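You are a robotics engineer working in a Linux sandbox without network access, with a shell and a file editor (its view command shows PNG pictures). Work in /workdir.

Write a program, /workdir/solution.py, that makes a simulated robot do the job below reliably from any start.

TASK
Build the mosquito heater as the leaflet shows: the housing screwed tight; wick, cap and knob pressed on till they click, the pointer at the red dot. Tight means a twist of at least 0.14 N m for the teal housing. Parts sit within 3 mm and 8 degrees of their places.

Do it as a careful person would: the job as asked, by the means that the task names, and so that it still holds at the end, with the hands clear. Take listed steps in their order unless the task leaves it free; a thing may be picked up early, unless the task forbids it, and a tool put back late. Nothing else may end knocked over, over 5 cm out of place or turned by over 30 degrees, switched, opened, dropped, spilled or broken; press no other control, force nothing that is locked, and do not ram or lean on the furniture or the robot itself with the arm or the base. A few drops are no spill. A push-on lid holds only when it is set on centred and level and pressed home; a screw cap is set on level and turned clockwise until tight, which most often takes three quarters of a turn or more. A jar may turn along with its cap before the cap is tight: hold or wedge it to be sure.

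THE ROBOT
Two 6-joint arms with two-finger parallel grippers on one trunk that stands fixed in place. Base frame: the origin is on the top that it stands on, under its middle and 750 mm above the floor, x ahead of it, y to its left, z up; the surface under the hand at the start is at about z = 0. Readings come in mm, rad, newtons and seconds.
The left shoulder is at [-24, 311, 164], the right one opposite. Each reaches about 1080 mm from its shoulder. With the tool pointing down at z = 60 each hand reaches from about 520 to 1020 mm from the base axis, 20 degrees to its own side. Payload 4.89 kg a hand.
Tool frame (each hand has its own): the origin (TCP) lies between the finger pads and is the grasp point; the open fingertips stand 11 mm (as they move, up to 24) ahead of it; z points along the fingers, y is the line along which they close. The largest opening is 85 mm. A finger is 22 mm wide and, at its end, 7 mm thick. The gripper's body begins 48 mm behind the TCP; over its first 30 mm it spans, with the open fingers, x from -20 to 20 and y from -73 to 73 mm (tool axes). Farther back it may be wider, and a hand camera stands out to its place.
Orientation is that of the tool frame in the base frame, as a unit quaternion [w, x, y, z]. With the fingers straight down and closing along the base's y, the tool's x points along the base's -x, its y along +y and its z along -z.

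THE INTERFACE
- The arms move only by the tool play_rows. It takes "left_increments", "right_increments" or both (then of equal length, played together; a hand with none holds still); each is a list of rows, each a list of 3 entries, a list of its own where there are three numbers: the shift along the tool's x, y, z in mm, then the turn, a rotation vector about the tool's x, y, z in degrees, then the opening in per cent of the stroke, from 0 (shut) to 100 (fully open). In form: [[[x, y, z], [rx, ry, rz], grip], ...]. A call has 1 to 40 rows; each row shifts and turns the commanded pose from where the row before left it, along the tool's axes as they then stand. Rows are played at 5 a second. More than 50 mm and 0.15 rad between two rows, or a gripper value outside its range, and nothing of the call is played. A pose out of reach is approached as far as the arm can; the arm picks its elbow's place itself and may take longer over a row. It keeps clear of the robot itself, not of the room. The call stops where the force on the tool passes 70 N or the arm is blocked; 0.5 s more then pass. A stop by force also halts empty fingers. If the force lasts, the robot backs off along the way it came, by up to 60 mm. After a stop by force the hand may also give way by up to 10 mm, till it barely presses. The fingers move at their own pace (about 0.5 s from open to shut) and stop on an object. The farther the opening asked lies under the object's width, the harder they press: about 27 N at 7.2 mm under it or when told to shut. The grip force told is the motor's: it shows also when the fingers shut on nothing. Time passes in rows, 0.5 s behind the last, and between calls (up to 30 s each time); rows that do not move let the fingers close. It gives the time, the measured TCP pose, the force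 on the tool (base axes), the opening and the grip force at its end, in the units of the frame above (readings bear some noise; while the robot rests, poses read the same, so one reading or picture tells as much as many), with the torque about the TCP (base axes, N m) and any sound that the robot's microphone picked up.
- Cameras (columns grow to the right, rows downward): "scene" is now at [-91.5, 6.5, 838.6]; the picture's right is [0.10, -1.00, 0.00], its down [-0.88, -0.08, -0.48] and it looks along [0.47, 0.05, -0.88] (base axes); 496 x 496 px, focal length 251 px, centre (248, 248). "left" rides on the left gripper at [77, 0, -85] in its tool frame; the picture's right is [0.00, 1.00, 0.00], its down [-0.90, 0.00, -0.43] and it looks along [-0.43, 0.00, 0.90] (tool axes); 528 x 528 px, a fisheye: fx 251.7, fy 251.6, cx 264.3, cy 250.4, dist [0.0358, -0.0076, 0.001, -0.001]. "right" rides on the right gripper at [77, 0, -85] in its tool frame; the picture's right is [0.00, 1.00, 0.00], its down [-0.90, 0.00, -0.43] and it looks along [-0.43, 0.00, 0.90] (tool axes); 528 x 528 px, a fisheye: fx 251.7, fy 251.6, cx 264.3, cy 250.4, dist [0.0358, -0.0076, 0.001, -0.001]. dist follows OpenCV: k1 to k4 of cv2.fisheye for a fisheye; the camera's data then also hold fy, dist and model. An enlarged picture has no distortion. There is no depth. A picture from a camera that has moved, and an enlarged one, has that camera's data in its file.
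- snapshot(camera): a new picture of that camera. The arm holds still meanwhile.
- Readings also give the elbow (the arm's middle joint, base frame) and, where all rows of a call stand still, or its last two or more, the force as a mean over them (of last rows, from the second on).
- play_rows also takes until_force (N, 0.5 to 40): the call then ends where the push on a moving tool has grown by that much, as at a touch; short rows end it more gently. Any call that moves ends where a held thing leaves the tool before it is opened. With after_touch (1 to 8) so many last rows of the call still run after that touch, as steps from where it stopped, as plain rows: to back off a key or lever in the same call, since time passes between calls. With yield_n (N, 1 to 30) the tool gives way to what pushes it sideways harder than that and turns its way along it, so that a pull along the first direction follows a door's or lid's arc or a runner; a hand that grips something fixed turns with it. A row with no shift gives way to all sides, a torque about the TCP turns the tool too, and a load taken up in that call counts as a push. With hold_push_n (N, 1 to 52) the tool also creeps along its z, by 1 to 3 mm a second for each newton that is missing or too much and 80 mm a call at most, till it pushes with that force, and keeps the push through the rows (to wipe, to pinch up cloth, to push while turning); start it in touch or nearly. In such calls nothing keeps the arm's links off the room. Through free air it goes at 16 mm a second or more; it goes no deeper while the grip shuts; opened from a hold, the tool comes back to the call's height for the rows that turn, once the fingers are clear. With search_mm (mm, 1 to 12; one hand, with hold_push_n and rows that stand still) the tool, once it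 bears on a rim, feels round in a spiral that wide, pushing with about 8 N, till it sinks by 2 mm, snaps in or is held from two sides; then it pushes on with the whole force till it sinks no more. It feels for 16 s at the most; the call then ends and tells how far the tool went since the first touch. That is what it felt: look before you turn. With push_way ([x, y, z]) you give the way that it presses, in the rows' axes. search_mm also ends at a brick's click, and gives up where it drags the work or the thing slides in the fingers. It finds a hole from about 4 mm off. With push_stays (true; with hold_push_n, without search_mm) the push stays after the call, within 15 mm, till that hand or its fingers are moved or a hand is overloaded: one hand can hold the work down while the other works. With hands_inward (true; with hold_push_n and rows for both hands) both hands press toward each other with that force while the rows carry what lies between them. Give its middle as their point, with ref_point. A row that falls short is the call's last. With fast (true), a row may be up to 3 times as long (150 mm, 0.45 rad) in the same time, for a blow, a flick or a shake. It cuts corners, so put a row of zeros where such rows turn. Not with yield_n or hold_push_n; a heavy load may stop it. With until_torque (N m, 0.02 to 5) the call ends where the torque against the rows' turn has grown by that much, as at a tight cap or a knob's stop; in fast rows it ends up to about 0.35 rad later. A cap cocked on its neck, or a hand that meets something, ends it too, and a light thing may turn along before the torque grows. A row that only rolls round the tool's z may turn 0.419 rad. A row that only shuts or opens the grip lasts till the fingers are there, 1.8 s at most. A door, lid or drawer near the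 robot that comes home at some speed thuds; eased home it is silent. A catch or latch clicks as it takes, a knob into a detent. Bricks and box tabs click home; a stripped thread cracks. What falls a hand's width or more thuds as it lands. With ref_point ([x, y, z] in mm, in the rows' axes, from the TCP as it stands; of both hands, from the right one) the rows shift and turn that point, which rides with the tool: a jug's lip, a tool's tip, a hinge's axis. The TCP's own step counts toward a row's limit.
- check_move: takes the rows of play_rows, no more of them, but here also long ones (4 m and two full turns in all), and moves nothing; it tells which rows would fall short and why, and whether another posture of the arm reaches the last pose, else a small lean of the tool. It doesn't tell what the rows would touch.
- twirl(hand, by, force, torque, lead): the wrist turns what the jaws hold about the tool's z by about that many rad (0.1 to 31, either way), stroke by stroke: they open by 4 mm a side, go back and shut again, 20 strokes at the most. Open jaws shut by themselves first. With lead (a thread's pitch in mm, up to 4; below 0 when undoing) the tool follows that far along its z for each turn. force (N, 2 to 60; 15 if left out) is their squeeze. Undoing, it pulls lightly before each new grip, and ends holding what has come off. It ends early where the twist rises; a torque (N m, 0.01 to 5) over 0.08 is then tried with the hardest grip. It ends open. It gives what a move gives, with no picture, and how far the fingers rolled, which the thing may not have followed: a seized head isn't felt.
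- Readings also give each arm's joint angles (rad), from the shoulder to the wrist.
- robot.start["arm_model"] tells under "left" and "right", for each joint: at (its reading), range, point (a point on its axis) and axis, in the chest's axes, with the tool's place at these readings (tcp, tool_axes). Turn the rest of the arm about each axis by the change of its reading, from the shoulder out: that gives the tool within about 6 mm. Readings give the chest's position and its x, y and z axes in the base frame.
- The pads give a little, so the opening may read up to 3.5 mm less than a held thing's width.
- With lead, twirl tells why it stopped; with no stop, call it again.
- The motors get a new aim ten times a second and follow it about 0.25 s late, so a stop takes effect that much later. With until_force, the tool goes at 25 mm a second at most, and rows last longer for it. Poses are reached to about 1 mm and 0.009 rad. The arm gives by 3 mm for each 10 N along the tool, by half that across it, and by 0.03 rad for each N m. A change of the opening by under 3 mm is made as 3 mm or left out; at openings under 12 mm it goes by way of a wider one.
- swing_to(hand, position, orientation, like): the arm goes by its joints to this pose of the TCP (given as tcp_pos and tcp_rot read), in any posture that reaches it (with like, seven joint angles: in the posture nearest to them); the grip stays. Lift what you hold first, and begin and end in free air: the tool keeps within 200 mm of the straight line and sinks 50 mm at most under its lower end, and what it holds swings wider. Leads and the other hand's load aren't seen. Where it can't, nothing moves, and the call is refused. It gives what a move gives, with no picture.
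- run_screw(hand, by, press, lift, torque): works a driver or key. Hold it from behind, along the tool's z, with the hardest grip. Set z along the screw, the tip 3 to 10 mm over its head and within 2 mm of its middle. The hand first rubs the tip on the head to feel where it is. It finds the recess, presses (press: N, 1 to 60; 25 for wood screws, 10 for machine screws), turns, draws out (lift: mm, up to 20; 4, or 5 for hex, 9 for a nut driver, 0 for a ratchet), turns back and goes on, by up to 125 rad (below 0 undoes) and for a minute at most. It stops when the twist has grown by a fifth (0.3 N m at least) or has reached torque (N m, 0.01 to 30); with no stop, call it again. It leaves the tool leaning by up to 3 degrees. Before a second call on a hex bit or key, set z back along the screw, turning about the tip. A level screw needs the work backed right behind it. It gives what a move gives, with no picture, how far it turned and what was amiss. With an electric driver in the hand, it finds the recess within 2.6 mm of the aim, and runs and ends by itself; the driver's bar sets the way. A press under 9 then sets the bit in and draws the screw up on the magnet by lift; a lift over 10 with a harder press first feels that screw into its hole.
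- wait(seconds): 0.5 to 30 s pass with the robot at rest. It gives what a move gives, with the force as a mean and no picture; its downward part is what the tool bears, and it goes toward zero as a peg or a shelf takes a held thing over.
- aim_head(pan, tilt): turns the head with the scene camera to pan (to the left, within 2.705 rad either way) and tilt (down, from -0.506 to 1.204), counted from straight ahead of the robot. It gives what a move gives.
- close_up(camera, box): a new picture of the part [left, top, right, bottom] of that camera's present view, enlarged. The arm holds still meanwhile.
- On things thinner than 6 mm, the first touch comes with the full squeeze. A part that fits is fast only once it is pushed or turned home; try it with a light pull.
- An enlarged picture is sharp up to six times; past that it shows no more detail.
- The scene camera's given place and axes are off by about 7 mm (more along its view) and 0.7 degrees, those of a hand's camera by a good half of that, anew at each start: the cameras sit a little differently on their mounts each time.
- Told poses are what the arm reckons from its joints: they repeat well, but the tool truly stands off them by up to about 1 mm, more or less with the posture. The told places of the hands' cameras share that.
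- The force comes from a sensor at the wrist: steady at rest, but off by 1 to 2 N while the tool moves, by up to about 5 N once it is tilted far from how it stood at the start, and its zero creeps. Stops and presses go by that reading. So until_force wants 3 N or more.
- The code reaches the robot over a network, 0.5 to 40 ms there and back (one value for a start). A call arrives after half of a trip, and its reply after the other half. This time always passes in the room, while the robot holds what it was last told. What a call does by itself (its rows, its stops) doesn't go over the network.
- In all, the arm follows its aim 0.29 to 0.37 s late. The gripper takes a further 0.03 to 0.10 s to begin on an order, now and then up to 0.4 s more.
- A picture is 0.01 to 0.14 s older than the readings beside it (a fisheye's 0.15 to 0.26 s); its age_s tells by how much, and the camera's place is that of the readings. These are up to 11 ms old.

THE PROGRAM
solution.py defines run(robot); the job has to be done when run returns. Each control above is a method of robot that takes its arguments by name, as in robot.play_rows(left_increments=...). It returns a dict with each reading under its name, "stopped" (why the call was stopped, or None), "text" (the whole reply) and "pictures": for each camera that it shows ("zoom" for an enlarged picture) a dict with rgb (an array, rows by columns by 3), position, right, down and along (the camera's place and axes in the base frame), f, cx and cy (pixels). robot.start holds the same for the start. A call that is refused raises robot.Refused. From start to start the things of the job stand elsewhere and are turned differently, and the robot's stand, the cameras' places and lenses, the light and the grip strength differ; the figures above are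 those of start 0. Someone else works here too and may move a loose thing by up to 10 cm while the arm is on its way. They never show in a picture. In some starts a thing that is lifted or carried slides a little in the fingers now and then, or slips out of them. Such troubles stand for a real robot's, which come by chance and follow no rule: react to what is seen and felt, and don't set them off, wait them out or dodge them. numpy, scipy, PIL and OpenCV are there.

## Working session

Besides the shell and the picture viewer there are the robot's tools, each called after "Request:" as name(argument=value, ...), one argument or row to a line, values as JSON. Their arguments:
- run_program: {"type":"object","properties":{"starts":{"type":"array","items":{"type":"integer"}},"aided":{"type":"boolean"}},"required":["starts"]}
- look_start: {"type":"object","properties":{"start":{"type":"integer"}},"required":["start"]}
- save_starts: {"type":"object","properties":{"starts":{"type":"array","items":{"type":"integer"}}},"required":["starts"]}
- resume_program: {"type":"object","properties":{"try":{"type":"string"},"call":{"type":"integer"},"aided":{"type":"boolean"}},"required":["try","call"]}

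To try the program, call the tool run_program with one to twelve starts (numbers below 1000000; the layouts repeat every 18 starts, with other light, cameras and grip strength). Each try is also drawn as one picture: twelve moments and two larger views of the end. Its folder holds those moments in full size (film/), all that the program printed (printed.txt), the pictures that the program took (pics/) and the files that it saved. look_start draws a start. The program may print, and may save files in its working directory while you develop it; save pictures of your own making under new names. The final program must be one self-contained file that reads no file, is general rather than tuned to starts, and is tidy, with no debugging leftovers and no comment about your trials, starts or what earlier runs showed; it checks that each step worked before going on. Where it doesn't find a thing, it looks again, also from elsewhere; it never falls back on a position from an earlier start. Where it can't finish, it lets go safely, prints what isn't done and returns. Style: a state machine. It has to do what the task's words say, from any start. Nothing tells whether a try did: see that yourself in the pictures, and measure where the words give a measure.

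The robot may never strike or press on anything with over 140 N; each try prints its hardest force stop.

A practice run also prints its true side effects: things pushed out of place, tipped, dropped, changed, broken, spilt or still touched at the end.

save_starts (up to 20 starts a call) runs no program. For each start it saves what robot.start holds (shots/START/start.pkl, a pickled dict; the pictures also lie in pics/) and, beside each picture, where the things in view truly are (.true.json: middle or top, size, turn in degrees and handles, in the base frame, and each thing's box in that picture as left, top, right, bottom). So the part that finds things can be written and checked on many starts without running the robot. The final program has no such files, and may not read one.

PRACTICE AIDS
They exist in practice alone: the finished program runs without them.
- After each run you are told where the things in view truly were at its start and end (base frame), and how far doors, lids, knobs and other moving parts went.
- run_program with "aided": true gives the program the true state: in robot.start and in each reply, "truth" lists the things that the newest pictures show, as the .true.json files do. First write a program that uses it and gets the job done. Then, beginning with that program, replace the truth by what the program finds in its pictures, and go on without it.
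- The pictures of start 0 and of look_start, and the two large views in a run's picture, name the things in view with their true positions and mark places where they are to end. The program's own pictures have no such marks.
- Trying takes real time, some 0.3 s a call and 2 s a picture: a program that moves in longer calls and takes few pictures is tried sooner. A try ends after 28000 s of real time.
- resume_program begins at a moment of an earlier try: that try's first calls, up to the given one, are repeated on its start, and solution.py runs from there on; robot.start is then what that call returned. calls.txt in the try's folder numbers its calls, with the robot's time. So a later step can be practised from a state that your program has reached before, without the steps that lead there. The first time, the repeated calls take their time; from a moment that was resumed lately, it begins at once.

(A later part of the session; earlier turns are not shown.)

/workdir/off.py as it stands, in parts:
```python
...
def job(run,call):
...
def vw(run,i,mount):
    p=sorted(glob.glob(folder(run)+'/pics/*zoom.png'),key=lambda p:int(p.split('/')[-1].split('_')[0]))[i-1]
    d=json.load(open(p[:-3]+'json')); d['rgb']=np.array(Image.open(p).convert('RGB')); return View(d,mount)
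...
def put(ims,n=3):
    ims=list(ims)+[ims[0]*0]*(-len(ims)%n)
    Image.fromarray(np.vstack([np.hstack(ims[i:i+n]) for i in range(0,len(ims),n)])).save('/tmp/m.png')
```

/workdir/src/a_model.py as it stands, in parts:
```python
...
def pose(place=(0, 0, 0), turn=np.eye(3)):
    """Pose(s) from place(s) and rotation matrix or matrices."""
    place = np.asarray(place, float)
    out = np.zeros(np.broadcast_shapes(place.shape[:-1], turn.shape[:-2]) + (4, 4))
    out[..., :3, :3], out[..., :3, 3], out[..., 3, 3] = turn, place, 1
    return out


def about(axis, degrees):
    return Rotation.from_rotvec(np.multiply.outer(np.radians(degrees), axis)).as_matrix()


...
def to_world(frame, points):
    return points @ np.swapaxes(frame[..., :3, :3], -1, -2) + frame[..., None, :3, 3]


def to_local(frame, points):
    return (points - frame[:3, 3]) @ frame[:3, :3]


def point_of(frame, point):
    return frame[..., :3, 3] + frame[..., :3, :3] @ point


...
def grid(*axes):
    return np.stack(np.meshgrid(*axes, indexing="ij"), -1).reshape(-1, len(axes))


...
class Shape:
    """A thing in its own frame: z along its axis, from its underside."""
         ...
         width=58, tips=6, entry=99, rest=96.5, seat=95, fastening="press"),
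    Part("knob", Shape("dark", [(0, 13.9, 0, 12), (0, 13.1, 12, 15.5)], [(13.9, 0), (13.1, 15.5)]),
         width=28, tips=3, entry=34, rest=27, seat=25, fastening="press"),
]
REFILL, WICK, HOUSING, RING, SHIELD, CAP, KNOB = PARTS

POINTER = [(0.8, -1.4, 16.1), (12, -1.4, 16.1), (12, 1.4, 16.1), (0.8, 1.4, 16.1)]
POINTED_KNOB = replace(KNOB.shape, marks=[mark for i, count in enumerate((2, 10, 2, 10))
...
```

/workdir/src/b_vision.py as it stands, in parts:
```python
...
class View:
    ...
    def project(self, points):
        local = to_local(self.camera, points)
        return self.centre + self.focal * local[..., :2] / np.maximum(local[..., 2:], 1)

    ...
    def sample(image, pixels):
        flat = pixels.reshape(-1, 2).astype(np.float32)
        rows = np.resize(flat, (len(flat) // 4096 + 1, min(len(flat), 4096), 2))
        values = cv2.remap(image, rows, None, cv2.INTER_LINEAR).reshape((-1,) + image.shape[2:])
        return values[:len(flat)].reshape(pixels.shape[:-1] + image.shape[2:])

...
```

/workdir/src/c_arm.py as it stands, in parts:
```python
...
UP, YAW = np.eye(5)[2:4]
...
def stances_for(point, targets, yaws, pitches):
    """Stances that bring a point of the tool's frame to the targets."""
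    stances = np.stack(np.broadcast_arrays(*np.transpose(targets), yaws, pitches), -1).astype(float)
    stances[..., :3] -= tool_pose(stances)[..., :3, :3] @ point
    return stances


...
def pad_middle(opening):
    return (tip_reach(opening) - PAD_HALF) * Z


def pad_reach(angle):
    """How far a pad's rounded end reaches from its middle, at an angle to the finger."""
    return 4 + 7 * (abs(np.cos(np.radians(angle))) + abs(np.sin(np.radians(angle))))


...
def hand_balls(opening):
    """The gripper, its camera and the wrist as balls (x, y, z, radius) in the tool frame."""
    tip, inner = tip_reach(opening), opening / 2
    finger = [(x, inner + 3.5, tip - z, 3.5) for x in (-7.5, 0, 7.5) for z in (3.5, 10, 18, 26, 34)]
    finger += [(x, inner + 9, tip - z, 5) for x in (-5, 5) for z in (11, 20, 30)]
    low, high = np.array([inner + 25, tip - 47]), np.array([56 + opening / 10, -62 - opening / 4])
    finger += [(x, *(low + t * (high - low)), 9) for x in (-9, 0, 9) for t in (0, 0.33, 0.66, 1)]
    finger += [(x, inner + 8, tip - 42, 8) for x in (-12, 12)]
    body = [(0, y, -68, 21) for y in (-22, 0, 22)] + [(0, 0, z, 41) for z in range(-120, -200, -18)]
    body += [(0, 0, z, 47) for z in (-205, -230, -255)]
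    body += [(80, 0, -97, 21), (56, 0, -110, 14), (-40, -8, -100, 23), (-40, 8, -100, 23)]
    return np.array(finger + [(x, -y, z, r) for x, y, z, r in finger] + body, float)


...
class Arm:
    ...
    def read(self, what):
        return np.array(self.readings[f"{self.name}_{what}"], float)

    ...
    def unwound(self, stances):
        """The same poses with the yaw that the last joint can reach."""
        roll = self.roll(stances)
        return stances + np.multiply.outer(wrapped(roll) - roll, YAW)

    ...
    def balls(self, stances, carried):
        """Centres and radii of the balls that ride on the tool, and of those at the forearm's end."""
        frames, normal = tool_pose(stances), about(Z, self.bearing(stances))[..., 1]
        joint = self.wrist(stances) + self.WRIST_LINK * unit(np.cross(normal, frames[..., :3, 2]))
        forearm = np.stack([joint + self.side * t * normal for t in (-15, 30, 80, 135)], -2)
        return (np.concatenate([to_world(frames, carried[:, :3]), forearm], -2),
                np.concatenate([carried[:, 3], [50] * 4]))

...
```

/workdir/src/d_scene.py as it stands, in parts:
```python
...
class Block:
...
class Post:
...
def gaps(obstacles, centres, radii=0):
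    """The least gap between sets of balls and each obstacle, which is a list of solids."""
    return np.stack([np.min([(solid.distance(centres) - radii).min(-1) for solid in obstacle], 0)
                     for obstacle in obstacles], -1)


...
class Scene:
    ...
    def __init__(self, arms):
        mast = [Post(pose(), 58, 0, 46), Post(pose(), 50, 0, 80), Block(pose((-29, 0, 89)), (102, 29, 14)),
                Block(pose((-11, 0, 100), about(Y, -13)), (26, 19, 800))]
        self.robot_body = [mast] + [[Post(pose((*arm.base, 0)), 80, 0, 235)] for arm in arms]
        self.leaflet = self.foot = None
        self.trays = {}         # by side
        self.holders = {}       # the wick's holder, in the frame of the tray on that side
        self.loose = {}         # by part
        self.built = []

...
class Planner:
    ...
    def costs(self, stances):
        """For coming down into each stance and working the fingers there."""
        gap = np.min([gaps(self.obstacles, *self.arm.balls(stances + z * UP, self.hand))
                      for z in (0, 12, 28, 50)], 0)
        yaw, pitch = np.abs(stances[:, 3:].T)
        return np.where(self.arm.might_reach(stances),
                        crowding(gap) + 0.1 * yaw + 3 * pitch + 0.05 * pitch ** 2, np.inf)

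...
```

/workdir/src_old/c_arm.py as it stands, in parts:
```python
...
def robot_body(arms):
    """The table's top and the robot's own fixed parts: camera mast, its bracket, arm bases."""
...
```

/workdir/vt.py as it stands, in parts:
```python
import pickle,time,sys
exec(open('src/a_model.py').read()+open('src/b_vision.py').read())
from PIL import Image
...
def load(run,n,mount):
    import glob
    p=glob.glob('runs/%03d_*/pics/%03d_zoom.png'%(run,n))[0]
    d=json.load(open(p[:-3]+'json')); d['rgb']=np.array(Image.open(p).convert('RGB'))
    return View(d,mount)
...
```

```bash
cd /workdir && python3 - <<'E'
import re
s=open('src/a_model.py').read()
s=s.replace('''Shape("dark", [(0, 13.9, 0, 12), (0, 13.1, 12, 15.5)], [(13.9, 0), (13.1, 15.5)]),
         width=28, tips=3, entry=34, rest=27, seat=25, fastening="press"),''','''Shape("dark", [(0, 13.85, 0, 10), (0, 13.6, 10, 14.5)], [(13.85, 0), (13.6, 14.5)]),
         width=28, tips=3, entry=33, rest=25.5, seat=24, fastening="press"),''')
s=s.replace("POINTER = [(0.8, -1.4, 16.1), (12, -1.4, 16.1), (12, 1.4, 16.1), (0.8, 1.4, 16.1)]","POINTER = [(0.85, -1.45, 16.1), (12.2, -1.45, 16.1), (12.2, 1.45, 16.1), (0.85, 1.45, 16.1)]")
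open('src/a_model.py','w').write(s)
E
cat > /tmp/k.py <<'E'
exec(open('off.py').read())
j=job('015',276); P=j.planner; arm=j.arm
seat=j.scene.seat(KNOB,KNOB.rest+2); fr=j.scene.loose[KNOB]
yaws=np.arange(0,360,15)
print('yaw  ',*['%4d'%y for y in yaws])
for name,f in (('place',seat),('pick',fr)):
  print(name)
  for pitch in (-16,-8,0,8,16):
    st=arm.unwound(stances_for(pad_middle(28),point_of(f,(3+pad_reach(pitch))*Z),yaws,pitch))
    g=np.min([gaps(P.obstacles,*arm.balls(st+z*UP,P.hand)) for z in (0,12,28,50)],0)
    print('%5d'%pitch,*['%4.0f'%min(c,9999) for c in P.costs(st)]); print('  obs',*['%4d'%c for c in g[:,1:].argmin(1)+1]);print('  gap',*['%4.0f'%c for c in g[:,1:].min(1)])
print(len(P.obstacles))
E
python3 /tmp/k.py; ls shots; ls shots/2 shots/2/pics; cat tab.py
```

```text
yaw      0   15   30   45   60   75   90  105  120  135  150  165  180  195  210  225  240  255  270  285  300  315  330  345
place
  -16 9999 9999 9999 9999 9999 9999 9999 9999  194  200 9999 9999 9999 9999 9999 9999 9999 9999 9999 9999 9999 9999 9999 9999
  obs    8    1    1    1    1    1    1    1    8    8    8    8    8    8    8    8    1    1    1    1    8    8    8    8
  gap   -7   -6  -13  -19  -19  -14  -13   -2    6    4   -6  -18  -21  -21  -15   -7   -8  -14  -18  -19  -14  -21  -21  -18
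   -8 9999 9999 9999 9999 9999 9999 9999 9999  257 9999 9999 9999 9999 9999 9999 9999 9999 9999 9999 9999 9999 9999 9999 9999
  obs    8    8    1    1    1    1    1    1    1    8    8    8    8    8    8    1    1    1    1    1    1    8    8    8
  gap  -14   -1   -7  -15  -17  -16  -15   -6    3   -1  -13  -18  -20  -19   -6   -4  -12  -15  -17  -17   -7  -18  -20  -18
    0 9999 9999 9999 9999 9999 9999 9999 9999 9999 9999 9999 9999 9999 9999 9999 9999 9999 9999 9999 9999 9999 9999 9999 9999
  obs    8    8    1    1    1    1    1    1    1    8    8    8    8    8    1    1    1    1    1    1    1    8    8    8
  gap  -19  -10   -0  -10  -16  -16  -16  -12   -2  -10  -19  -19  -19  -10   -0  -10  -16  -16  -16  -12   -2  -10  -19  -19
    8 9999 9999 9999 9999 9999 9999 9999 9999 9999 9999 9999 9999 9999 9999 9999 9999 9999 9999 9999 9999 9999 9999 9999 9999
  obs    8    8    8    1    1    1    1    1    1    8    8    8    8    8    1    1    1    1    1    1    1    8    8    8
  gap  -20  -19   -6   -4  -12  -15  -17  -17   -7  -18  -20  -18  -14   -1   -7  -15  -17  -16  -15   -6    3   -1  -13  -18
   16 9999 9999 9999 9999 9999 9999 9999 9999 9999 9999 9999 9999 9999 9999 9999 9999 9999 9999 9999 9999 9999  191 9999 9999
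  obs    8    8    8    8    8    8    1    1    8    8    8    1    1    1    1    1    1    1    1    1    8    8    8    8
  gap  -21  -21  -15   -7   -9  -15  -18  -19  -14  -21  -21  -19  -17   -6  -13  -19  -19  -14  -13   -2    6    4   -6  -18
pick
  -16  304  305  287  411 9999 9999 9999  387  234  275  308  322  317  299  292  266  241  245  244 9999  231  259  279  287
  obs    7    7    7    3    3    3    3    3    7    7    7    7    7    7    7    7    7    7    7    7    7    7    7    7
  gap    6    6    7    2   -7  -10   -7    2   12    8    6    5    6    7    7   10   13   13   13   15   12    9    7    7
   -8  269  270  252  216  186  189  193  194  199  240  274  287  283  277  266  235  206  211  209 9999  197  230  255  256
  obs    7    7    7    7    7    7    7    7    7    7    7    7    7    7    7    7    7    7    7    7    7    7    7    7
  gap    5    6    7    9   14   13   13   13   12    8    6    5    6    6    7    9   13   13   13   14   12    8    6    6
    0  244  244  225  187  158  164  164  165  172  212  247  262  262  262  243  205  324 9999  328 9999 9999  203  235  247
  obs    7    7    7    7    7    7    7    7    7    7    7    7    7    7    7    7    3    3    3    7    7    7    7    7
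  gap    5    5    6    9   13   13   13   13   12    8    6    5    5    5    6    9    3   -2    3   13   12    8    6    5
    8  265  259  248  217  188  192  191  191  203  239  267  271  287  288  270  297 9999 9999 9999 9999 9999  231  262  272
  obs    7    7    7    7    7    7    7    7    7    7    7    7    7    7    7    3    3    3    3    3    7    7    7    7
  gap    6    6    7    9   13   13   13   14   12    8    6    6    5    6    7    7  -10  -16  -10    7   12    8    6    5
   16  299  281  274  248  223  227  226  224  237  268  291  302  322  323  305 9999 9999 9999 9999 9999 9999  266  296  307
  obs    7    7    7    7    7    7    7    7    7    7    7    7    7    7    7    3    3    3    3    3    7    7    7    7
  gap    6    7    7   10   13   13   13   15   12    9    7    7    6    6    7    0  -21  -29  -20    1   12    8    6    5
9
0
1
10
1002
11
12
13
14
15
16
17
18
19
2
21
25
27
28
3
36
38
4
45
46
5
54
56
6
63
7
8
9
shots/2:
pics
start.pkl

shots/2/pics:
000_left.json
000_left.png
000_left.true.json
000_right.json
000_right.png
000_right.true.json
000_scene.json
000_scene.png
000_scene.true.json
import pickle,json,numpy as np,sys
np.set_printoptions(precision=2,suppress=True)
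for i in map(int,sys.argv[1:]):
    d=pickle.load(open(f'shots/{i}/start.pkl','rb'))
    p=d['pictures']['scene']
    print('==',i,'cam',p['position'],p['along'],p['f'],p['rgb'].shape,'head',d.get('head pan, tilt'),'chest',d['chest position'],d['chest axes'][0], list(d['pictures']))
    print('  L',d['left_tcp_pos'],d['left_tcp_rot'],'R',d['right_tcp_pos'],d['right_tcp_rot'], d['arm_model']['left']['point'][0],d['arm_model']['right']['point'][0])
    th={}
    for c in ['scene','left','right']:
        try:
            for t in json.load(open(f'shots/{i}/pics/000_{c}.true.json'))['things']:
                th[t['name']]=t
        except Exception as e: print(e)
    print('   ','; '.join(f"{n.split()[-1]} {[int(x) for x in t['centre'][:2]]} {t.get('yaw'):.0f}" for n,t in sorted(th.items()) if 'shirt' not in n and 'laundry' not in n))
```

```bash
cd /workdir && python3 tab.py $(seq 0 17) | grep -v '^==' | grep -v '^  L' | cut -c1-260; python3 -c "
import json;print(json.dumps(json.load(open('shots/2/pics/000_scene.true.json'))['things'][3:5]))"
```

```text
    ring [37, -183] -91; shield [40, -240] -176; foot [118, -28] -90; leaflet [310, -10] -90; housing [91, 207] -92; knob [110, -269] -21; cap [111, -194] -91; refill [17, 225] -92
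    ring [37, -157] -93; shield [33, -232] -93; foot [130, 13] -96; leaflet [310, -10] -90; tray [75, -199] -93; housing [99, 218] -104; knob [108, -246] -23; cap [111, -171] -93; refill [30, 251] -104
    shield [42, -251] -90; foot [137, 17] -96; leaflet [310, -10] -90; housing [109, 210] -92; knob [117, -260] -20; cap [117, -185] -90; refill [34, 227] -92
    ring [56, -192] -89; shield [58, -267] -89; foot [98, -36] -95; leaflet [310, -10] -90; housing [82, 191] -97; knob [133, -275] -19; cap [131, -200] -89; refill [9, 215] -97
    ring [52, -181] -88; foot [109, -23] -105; leaflet [309, -1] -90; housing [79, 234] -95; knob [129, -264] -18; cap [127, -189] -88; refill [6, 256] -95
    ring [5, -199] -83; shield [14, -274] -83; foot [113, -7] -89; leaflet [310, -10] -90; housing [102, 222] -92; knob [89, -275] -13; cap [81, -200] -83; wick [26, 164] -92; refill [28, 239] -92
    shield [31, -237] -91; foot [125, -22] -90; leaflet [309, -1] -90; housing [106, 241] -96; knob [106, -248] -21; cap [107, -173] -91; refill [33, 264] -96
    ring [16, -158] -94; shield [11, -233] -94; foot [125, -9] -89; leaflet [310, -10] -90; housing [75, 217] -90; knob [86, -248] -24; cap [91, -173] -94; wick [0, 157] -90; refill [0, 232] -90
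    ring [10, -184] -90; shield [10, -259] -90; foot [130, -32] -89; leaflet [310, -10] -90; housing [148, 227] -90; knob [85, -269] -20; cap [85, -194] -90; refill [73, 243] -90
    ring [35, -156] -88; shield [11, -216] -12; foot [126, -18] -100; leaflet [310, -10] -90; tray [76, -195] -88; housing [102, 212] -103; knob [113, -239] -18; cap [110, -164] -88; refill [33, 243] -103
    ring [111, -109] 88; foot [136, -11] -90; leaflet [311, -8] -90; housing [132, 215] -100; knob [125, -255] -20; cap [125, -180] -90; refill [61, 242] -100
    ring [5, -151] -89; shield [6, -226] -89; foot [117, -13] -87; leaflet [310, -10] -90; housing [121, 214] -100; knob [81, -235] -19; cap [80, -160] -89; refill [50, 242] -100
    shield [54, -223] -95; foot [121, 15] -90; leaflet [310, -10] -90; housing [103, 206] -89; knob [128, -239] -25; cap [135, -165] -95; refill [28, 221] -89
    ring [33, -186] -87; shield [37, -261] -87; foot [102, 1] -85; leaflet [310, -10] -90; housing [81, 216] -91; knob [112, -267] -17; cap [108, -192] -87; refill [7, 233] -91
    ring [0, -170] -92; shield [-3, -245] -92; foot [139, 17] -94; leaflet [309, -10] -90; housing [131, 244] -93; knob [72, -259] -22; cap [75, -184] -92; refill [57, 263] -93
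    ring [13, -197] -87; shield [18, -272] -87; foot [142, -22] -91; leaflet [310, -10] -90; housing [85, 204] -96; knob [93, -278] -17; cap [89, -203] -87; wick [4, 153] -96; refill [12, 227] -96
    ring [13, -202] -87; shield [17, -277] -87; foot [106, -18] -90; leaflet [310, -10] -90; housing [143, 193] -90; knob [92, -283] -17; cap [88, -208] -87; refill [68, 207] -90
    shield [39, -243] -92; foot [120, -37] -89; leaflet [310, -10] -90; housing [111, 191] -91; knob [113, -255] -22; cap [116, -180] -92; wick [35, 132] -91; refill [37, 207] -91
[{"name": "teal housing", "centre": [109.0, 210.0, 42.0], "size": [58.0, 58.0, 74.0], "yaw": -92.0, "tilt": 0, "foot_top_z": [5.0, 80.0], "box": [190, 276, 208, 294]}, {"name": "vented cap", "centre": [117.0, -185.0, 20.0], "size": [58.0, 58.0, 30.0], "yaw": -90.0, "tilt": 0, "foot_top_z": [5.0, 35.0], "box": [290, 278, 305, 294]}]
```

```bash
cd /workdir && cat > /tmp/k.py <<'E'
exec(open('off.py').read())
j=job('015',276); ml=j.arm.mount; mr=j.idle_arm.mount
def box(v,im,b,k,col):
    c=to_world(b.frame,grid([-1,1],[-1,1],[-1,1])*b.half)
    for a in range(8):
        for d in (1,2,4):
            if not a&d:
                P=np.linspace(c[a],c[a|d],200); P=P[(to_local(v.camera,P)[:,2]>20)&(P[:,2]>-1)]
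                for x,y in v.project(P): 
                    if abs(x)<3000 and abs(y)<3000: cv2.circle(im,(int(x*k),int(y*k)),0,col,-1)
ims=[]
for i,m in ((1,mr),(2,mr),(4,mr),(5,mr),(48,ml),(7,mr)):
    v=vw('015',i,m); k=500/v.rgb.shape[0]; im=cv2.resize((255*(v.rgb/255)**0.6).astype(np.uint8),(500,500),interpolation=cv2.INTER_CUBIC)
    for b in j.scene.robot_body[0][2:]: box(v,im,b,k,(255,255,0))
    ims.append(im)
put(ims)
E
python3 /tmp/k.py
```

```text
(no output)
```

View /tmp/m.png

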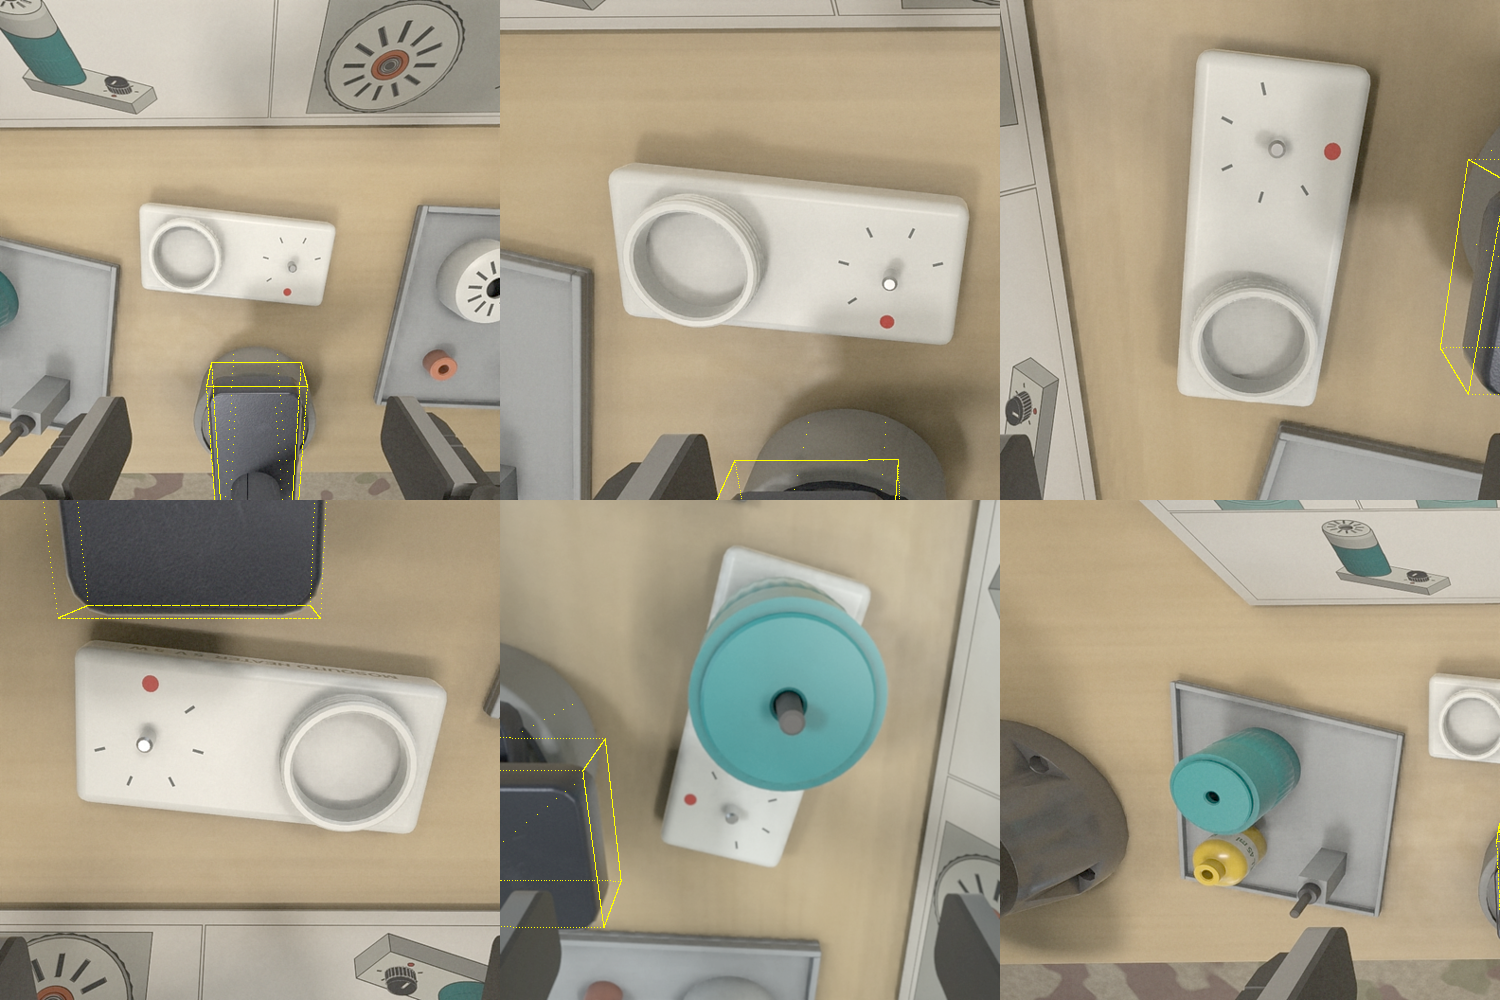

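```bash
cd /workdir && cat > /tmp/k.py <<'E'
exec(open('off.py').read())
j=job('015',276); ml=j.arm.mount; mr=j.idle_arm.mount
# rectify onto the plane z=100
ims=[]
for i,m in ((1,mr),(45,ml),(5,mr),(49,ml),(48,ml),(6,mr)):
    v=vw('015',i,m); print(i,v.eye)
    xs=np.arange(90,-10,-0.2); ys=np.arange(50,-50,-0.2)
    P=grid(xs,ys,[100.]); im=v.sample(v.rgb,v.project(P)).reshape(500,500,3); im=np.ascontiguousarray((255*(im/255)**0.45).astype(np.uint8))
    for t in range(0,500,50):
        cv2.line(im,(t,0),(t,8),(255,255,0)); cv2.line(im,(0,t),(8,t),(255,255,0)); cv2.putText(im,'%d'%(90-t/5),(10,t+4),0,0.4,(255,255,0))
    ims.append(im)
put(ims)
E
python3 /tmp/k.py
```

```text
1 [185.07   2.02 272.94]
45 [187.94  -0.07 278.99]
5 [ 56.34  14.29 247.94]
49 [ 43.07  13.66 253.89]
48 [122.3   93.44 253.99]
6 [224.86   1.32 412.94]
```

View /tmp/m.png

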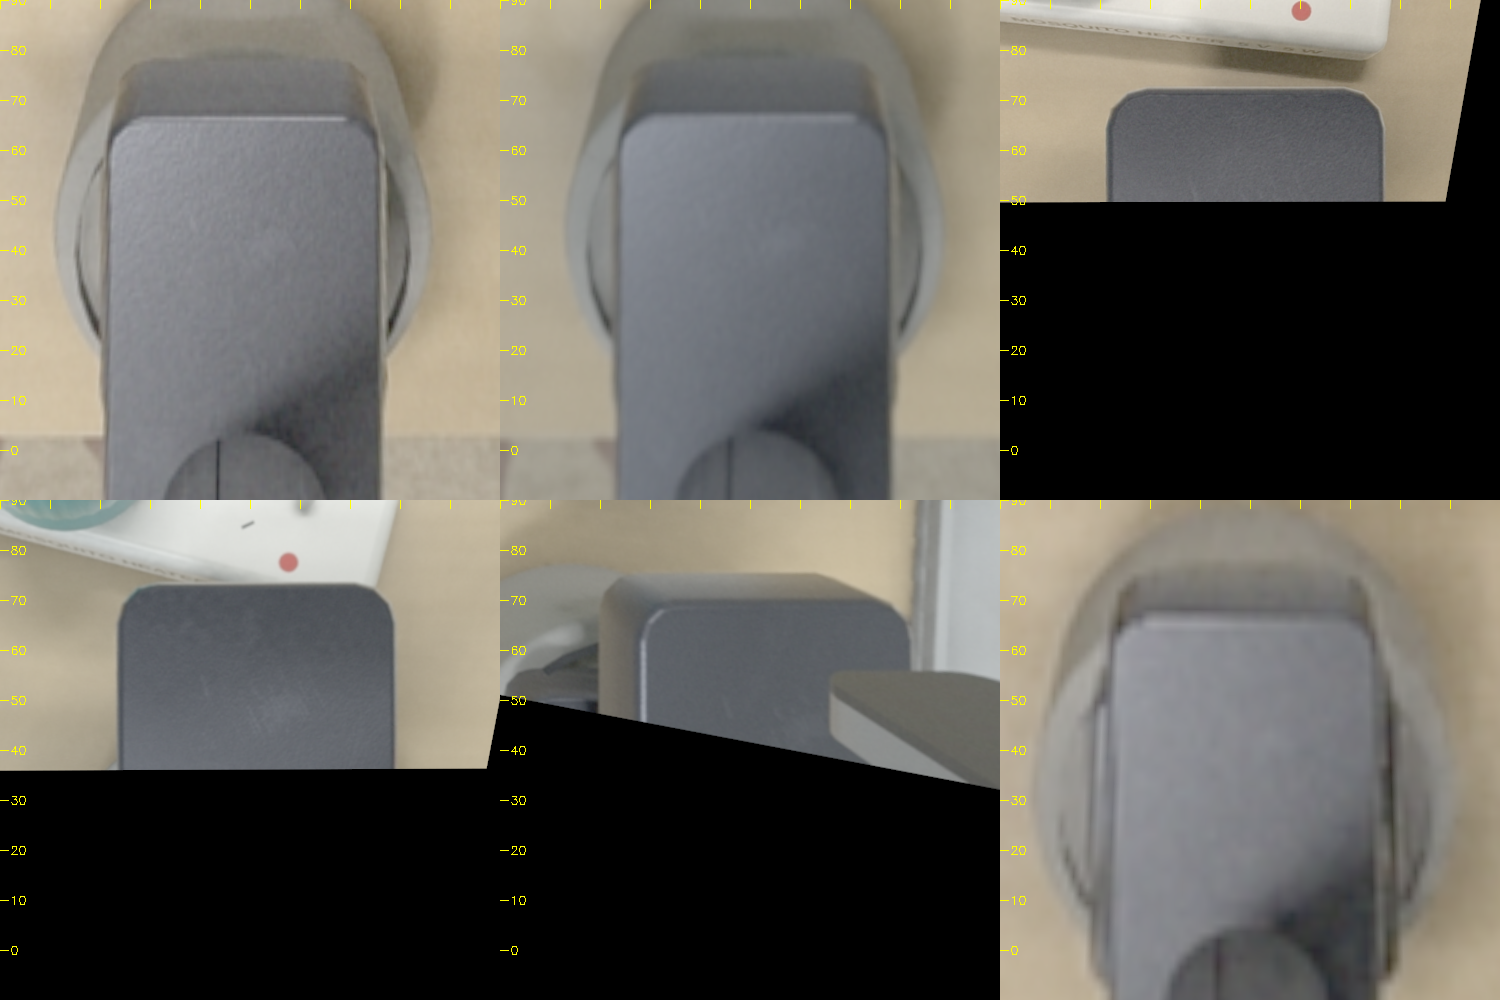

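```bash
cd /workdir && python3 - <<'E'
s=open('src/d_scene.py').read()
s=s.replace("Post(pose(), 50, 0, 80), Block(pose((-29, 0, 89)), (102, 29, 14)),","Post(pose(), 50, 0, 88), Block(pose((-30, 0, 97.5)), (102, 27, 10)),")
open('src/d_scene.py','w').write(s)
s=open('src/c_arm.py').read()
old=s[s.index("    low, high = np.array([inner + 25"):s.index("    body = [(0, y, -68")]
new='''    finger += [(x, inner + 14, tip - 41, 7) for x in (-7, 7)]
    low, high = np.array([inner + 25, tip - 50]), np.array([55.5 + 0.75 * opening ** 0.5, -63 - opening / 3.6])
    finger += [(x, *(low + t * (high - low)), 7) for x in (-8, 0, 8) for t in np.linspace(0, 1, 6)]
    finger += [(x, inner + 7, tip - 44, 7) for x in (-13, 13)]
'''
s=s.replace(old,new)
open('src/c_arm.py','w').write(s)
E
cat > /tmp/k.py <<'E'
exec(open('off.py').read())
j=job('015',276); arm=j.arm
yaws=np.arange(0,360,15)
print('yaw  ',*['%4d'%y for y in yaws])
for mid,h in (((160,0),-90),((140,10),-90),((130,13),-96),((121,15),-90),((102,1),-85),((98,-36),-95)):
  j.scene.foot=pose((*mid,0),about(Z,h))@pose(-34*X); P=j.planner
  f=j.scene.seat(KNOB,KNOB.rest+2); print(mid,h)
  for pitch in (-16,-8,0,8,16):
    st=arm.unwound(stances_for(pad_middle(28),point_of(f,(3+pad_reach(pitch))*Z),yaws,pitch))
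    g=np.min([gaps(P.obstacles,*arm.balls(st+z*UP,P.hand[P.hand[:,2]<0])) for z in (0,12,28,50)],0)
    print('%5d'%pitch,*['%4.0f'%c if c>0 else '   .' for c in g[:,1:].min(1)])
E
python3 /tmp/k.py
```

```text
yaw      0   15   30   45   60   75   90  105  120  135  150  165  180  195  210  225  240  255  270  285  300  315  330  345
(160, 0) -90
  -16    .    .    7   18   20   27   27   27   25   18    7    .    .    .    .    .    .    .    .    .    .    .    .    .
   -8    .    .    2   13   20   19   19   19   20   13    2    .    .    .    .    .    3    3    3    3    3    .    .    .
    0    .    .    .    7   10    8    8    8   10    7    .    .    .    .    .    7   10    9    9    9   10    7    .    .
    8    .    .    .    .    4    .    .    .    4    .    .    .    .    .    2   13   20   19   20   19   20   13    2    .
   16    .    .    .    .    .    .    .    .    .    .    .    .    .    .    7   18   20   27   28   27   25   11    .    .
(140, 10) -90
  -16    .    .    7    3    0    6   13   24   25   18    7    .    .    .    .    .    .    .    .    .    .    .    .    .
   -8    .    .    2   10    5    5    8   18   20   13    2    .    .    .    .    .    3    3    3    3    3    .    .    .
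    0    .    .    .    7   10    6    7    8   10    7    .    .    .    .    .    7   10    6    7    9   10    7    .    .
    8    .    .    .    .    4    .    .    .    4    .    .    .    .    .    2   10    5    5    8   18   20   13    2    .
   16    .    .    .    .    .    .    .    .    .    .    .    .    .    .    7    3    0    6   13   24   25   18    7    .
(130, 13) -96
  -16    .    0    .    .    .    .    1   11   22   14    3    .    .    .    .    .    .    .    .    .    .    .    .    .
   -8    .    .    5    .    .    .    .    6   17    9    .    .    .    .    .    1    1    .    .    .    2    .    .    .
    0    .    .    .    3    .    .    .    .   12    1    .    .    .    .    .    3    .    .    .    .   11    1    .    .
    8    .    .    .    1    0    .    .    .    2    .    .    .    .    .    5    .    .    .    .    6   17    9    .    .
   16    .    .    .    .    .    .    .    .    .    .    .    .    .    0    .    .    .    .    1   11   22   14    3    .
(121, 15) -90
  -16    .    .    .    .    .    .    .    7   18   18    7    .    .    .    .    .    .    .    .    .    .    .    .    .
   -8    .    .    .    .    .    .    .    2   14   13    2    .    .    .    .    .    .    .    .    .    1    .    .    .
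    0    .    .    .    .    .    .    .    .    8    7    .    .    .    .    .    .    .    .    .    .    8    7    .    .
    8    .    .    .    .    .    .    .    .    1    .    .    .    .    .    .    .    .    .    .    2   14   13    2    .
   16    .    .    .    .    .    .    .    .    .    .    .    .    .    .    .    .    .    .    .    7   18   18    7    .
(102, 1) -85
  -16    .    .    .    .    .    .    3   10   17   20   11    0    .    .    .    .    .    .    .    .    .    .    .    .
   -8    .    .    .    .    .    .    .    5   12   15    6    .    .    .    .    .    .    .    .    .    1    1    .    .
    0    .    .    .    .    .    .    .    0    7   11    .    .    .    .    .    .    .    .    .    0    7   11    .    .
    8    .    .    .    .    .    .    .    .    1    1    .    .    .    .    .    .    .    .    .    5   12   15    6    .
   16    .    .    .    .    .    .    .    .    .    .    .    .    .    .    .    .    .    .    3   10   17   20   11    0
(98, -36) -95
  -16    .    .    .    .    9   26   27   28   22   15    4    .    .    .    .    .    .    .    .    .    .    .    .    .
   -8    .    .    .    5   14   19   19   19   17    9    .    .    .    .    .    .    .    3    3    3    2    .    .    .
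    0    .    .    .    .    8    8    8    8   13    2    .    .    .    .    .    .    8    9    9    9   11    2    .    .
    8    .    .    .    .    .    .    .    .    2    .    .    .    .    .    .    5   14   20   20   19   17    9    .    .
   16    .    .    .    .    .    .    .    .    .    .    .    .    .    .    .    .    9   26   28   28   22   15    4    .
```

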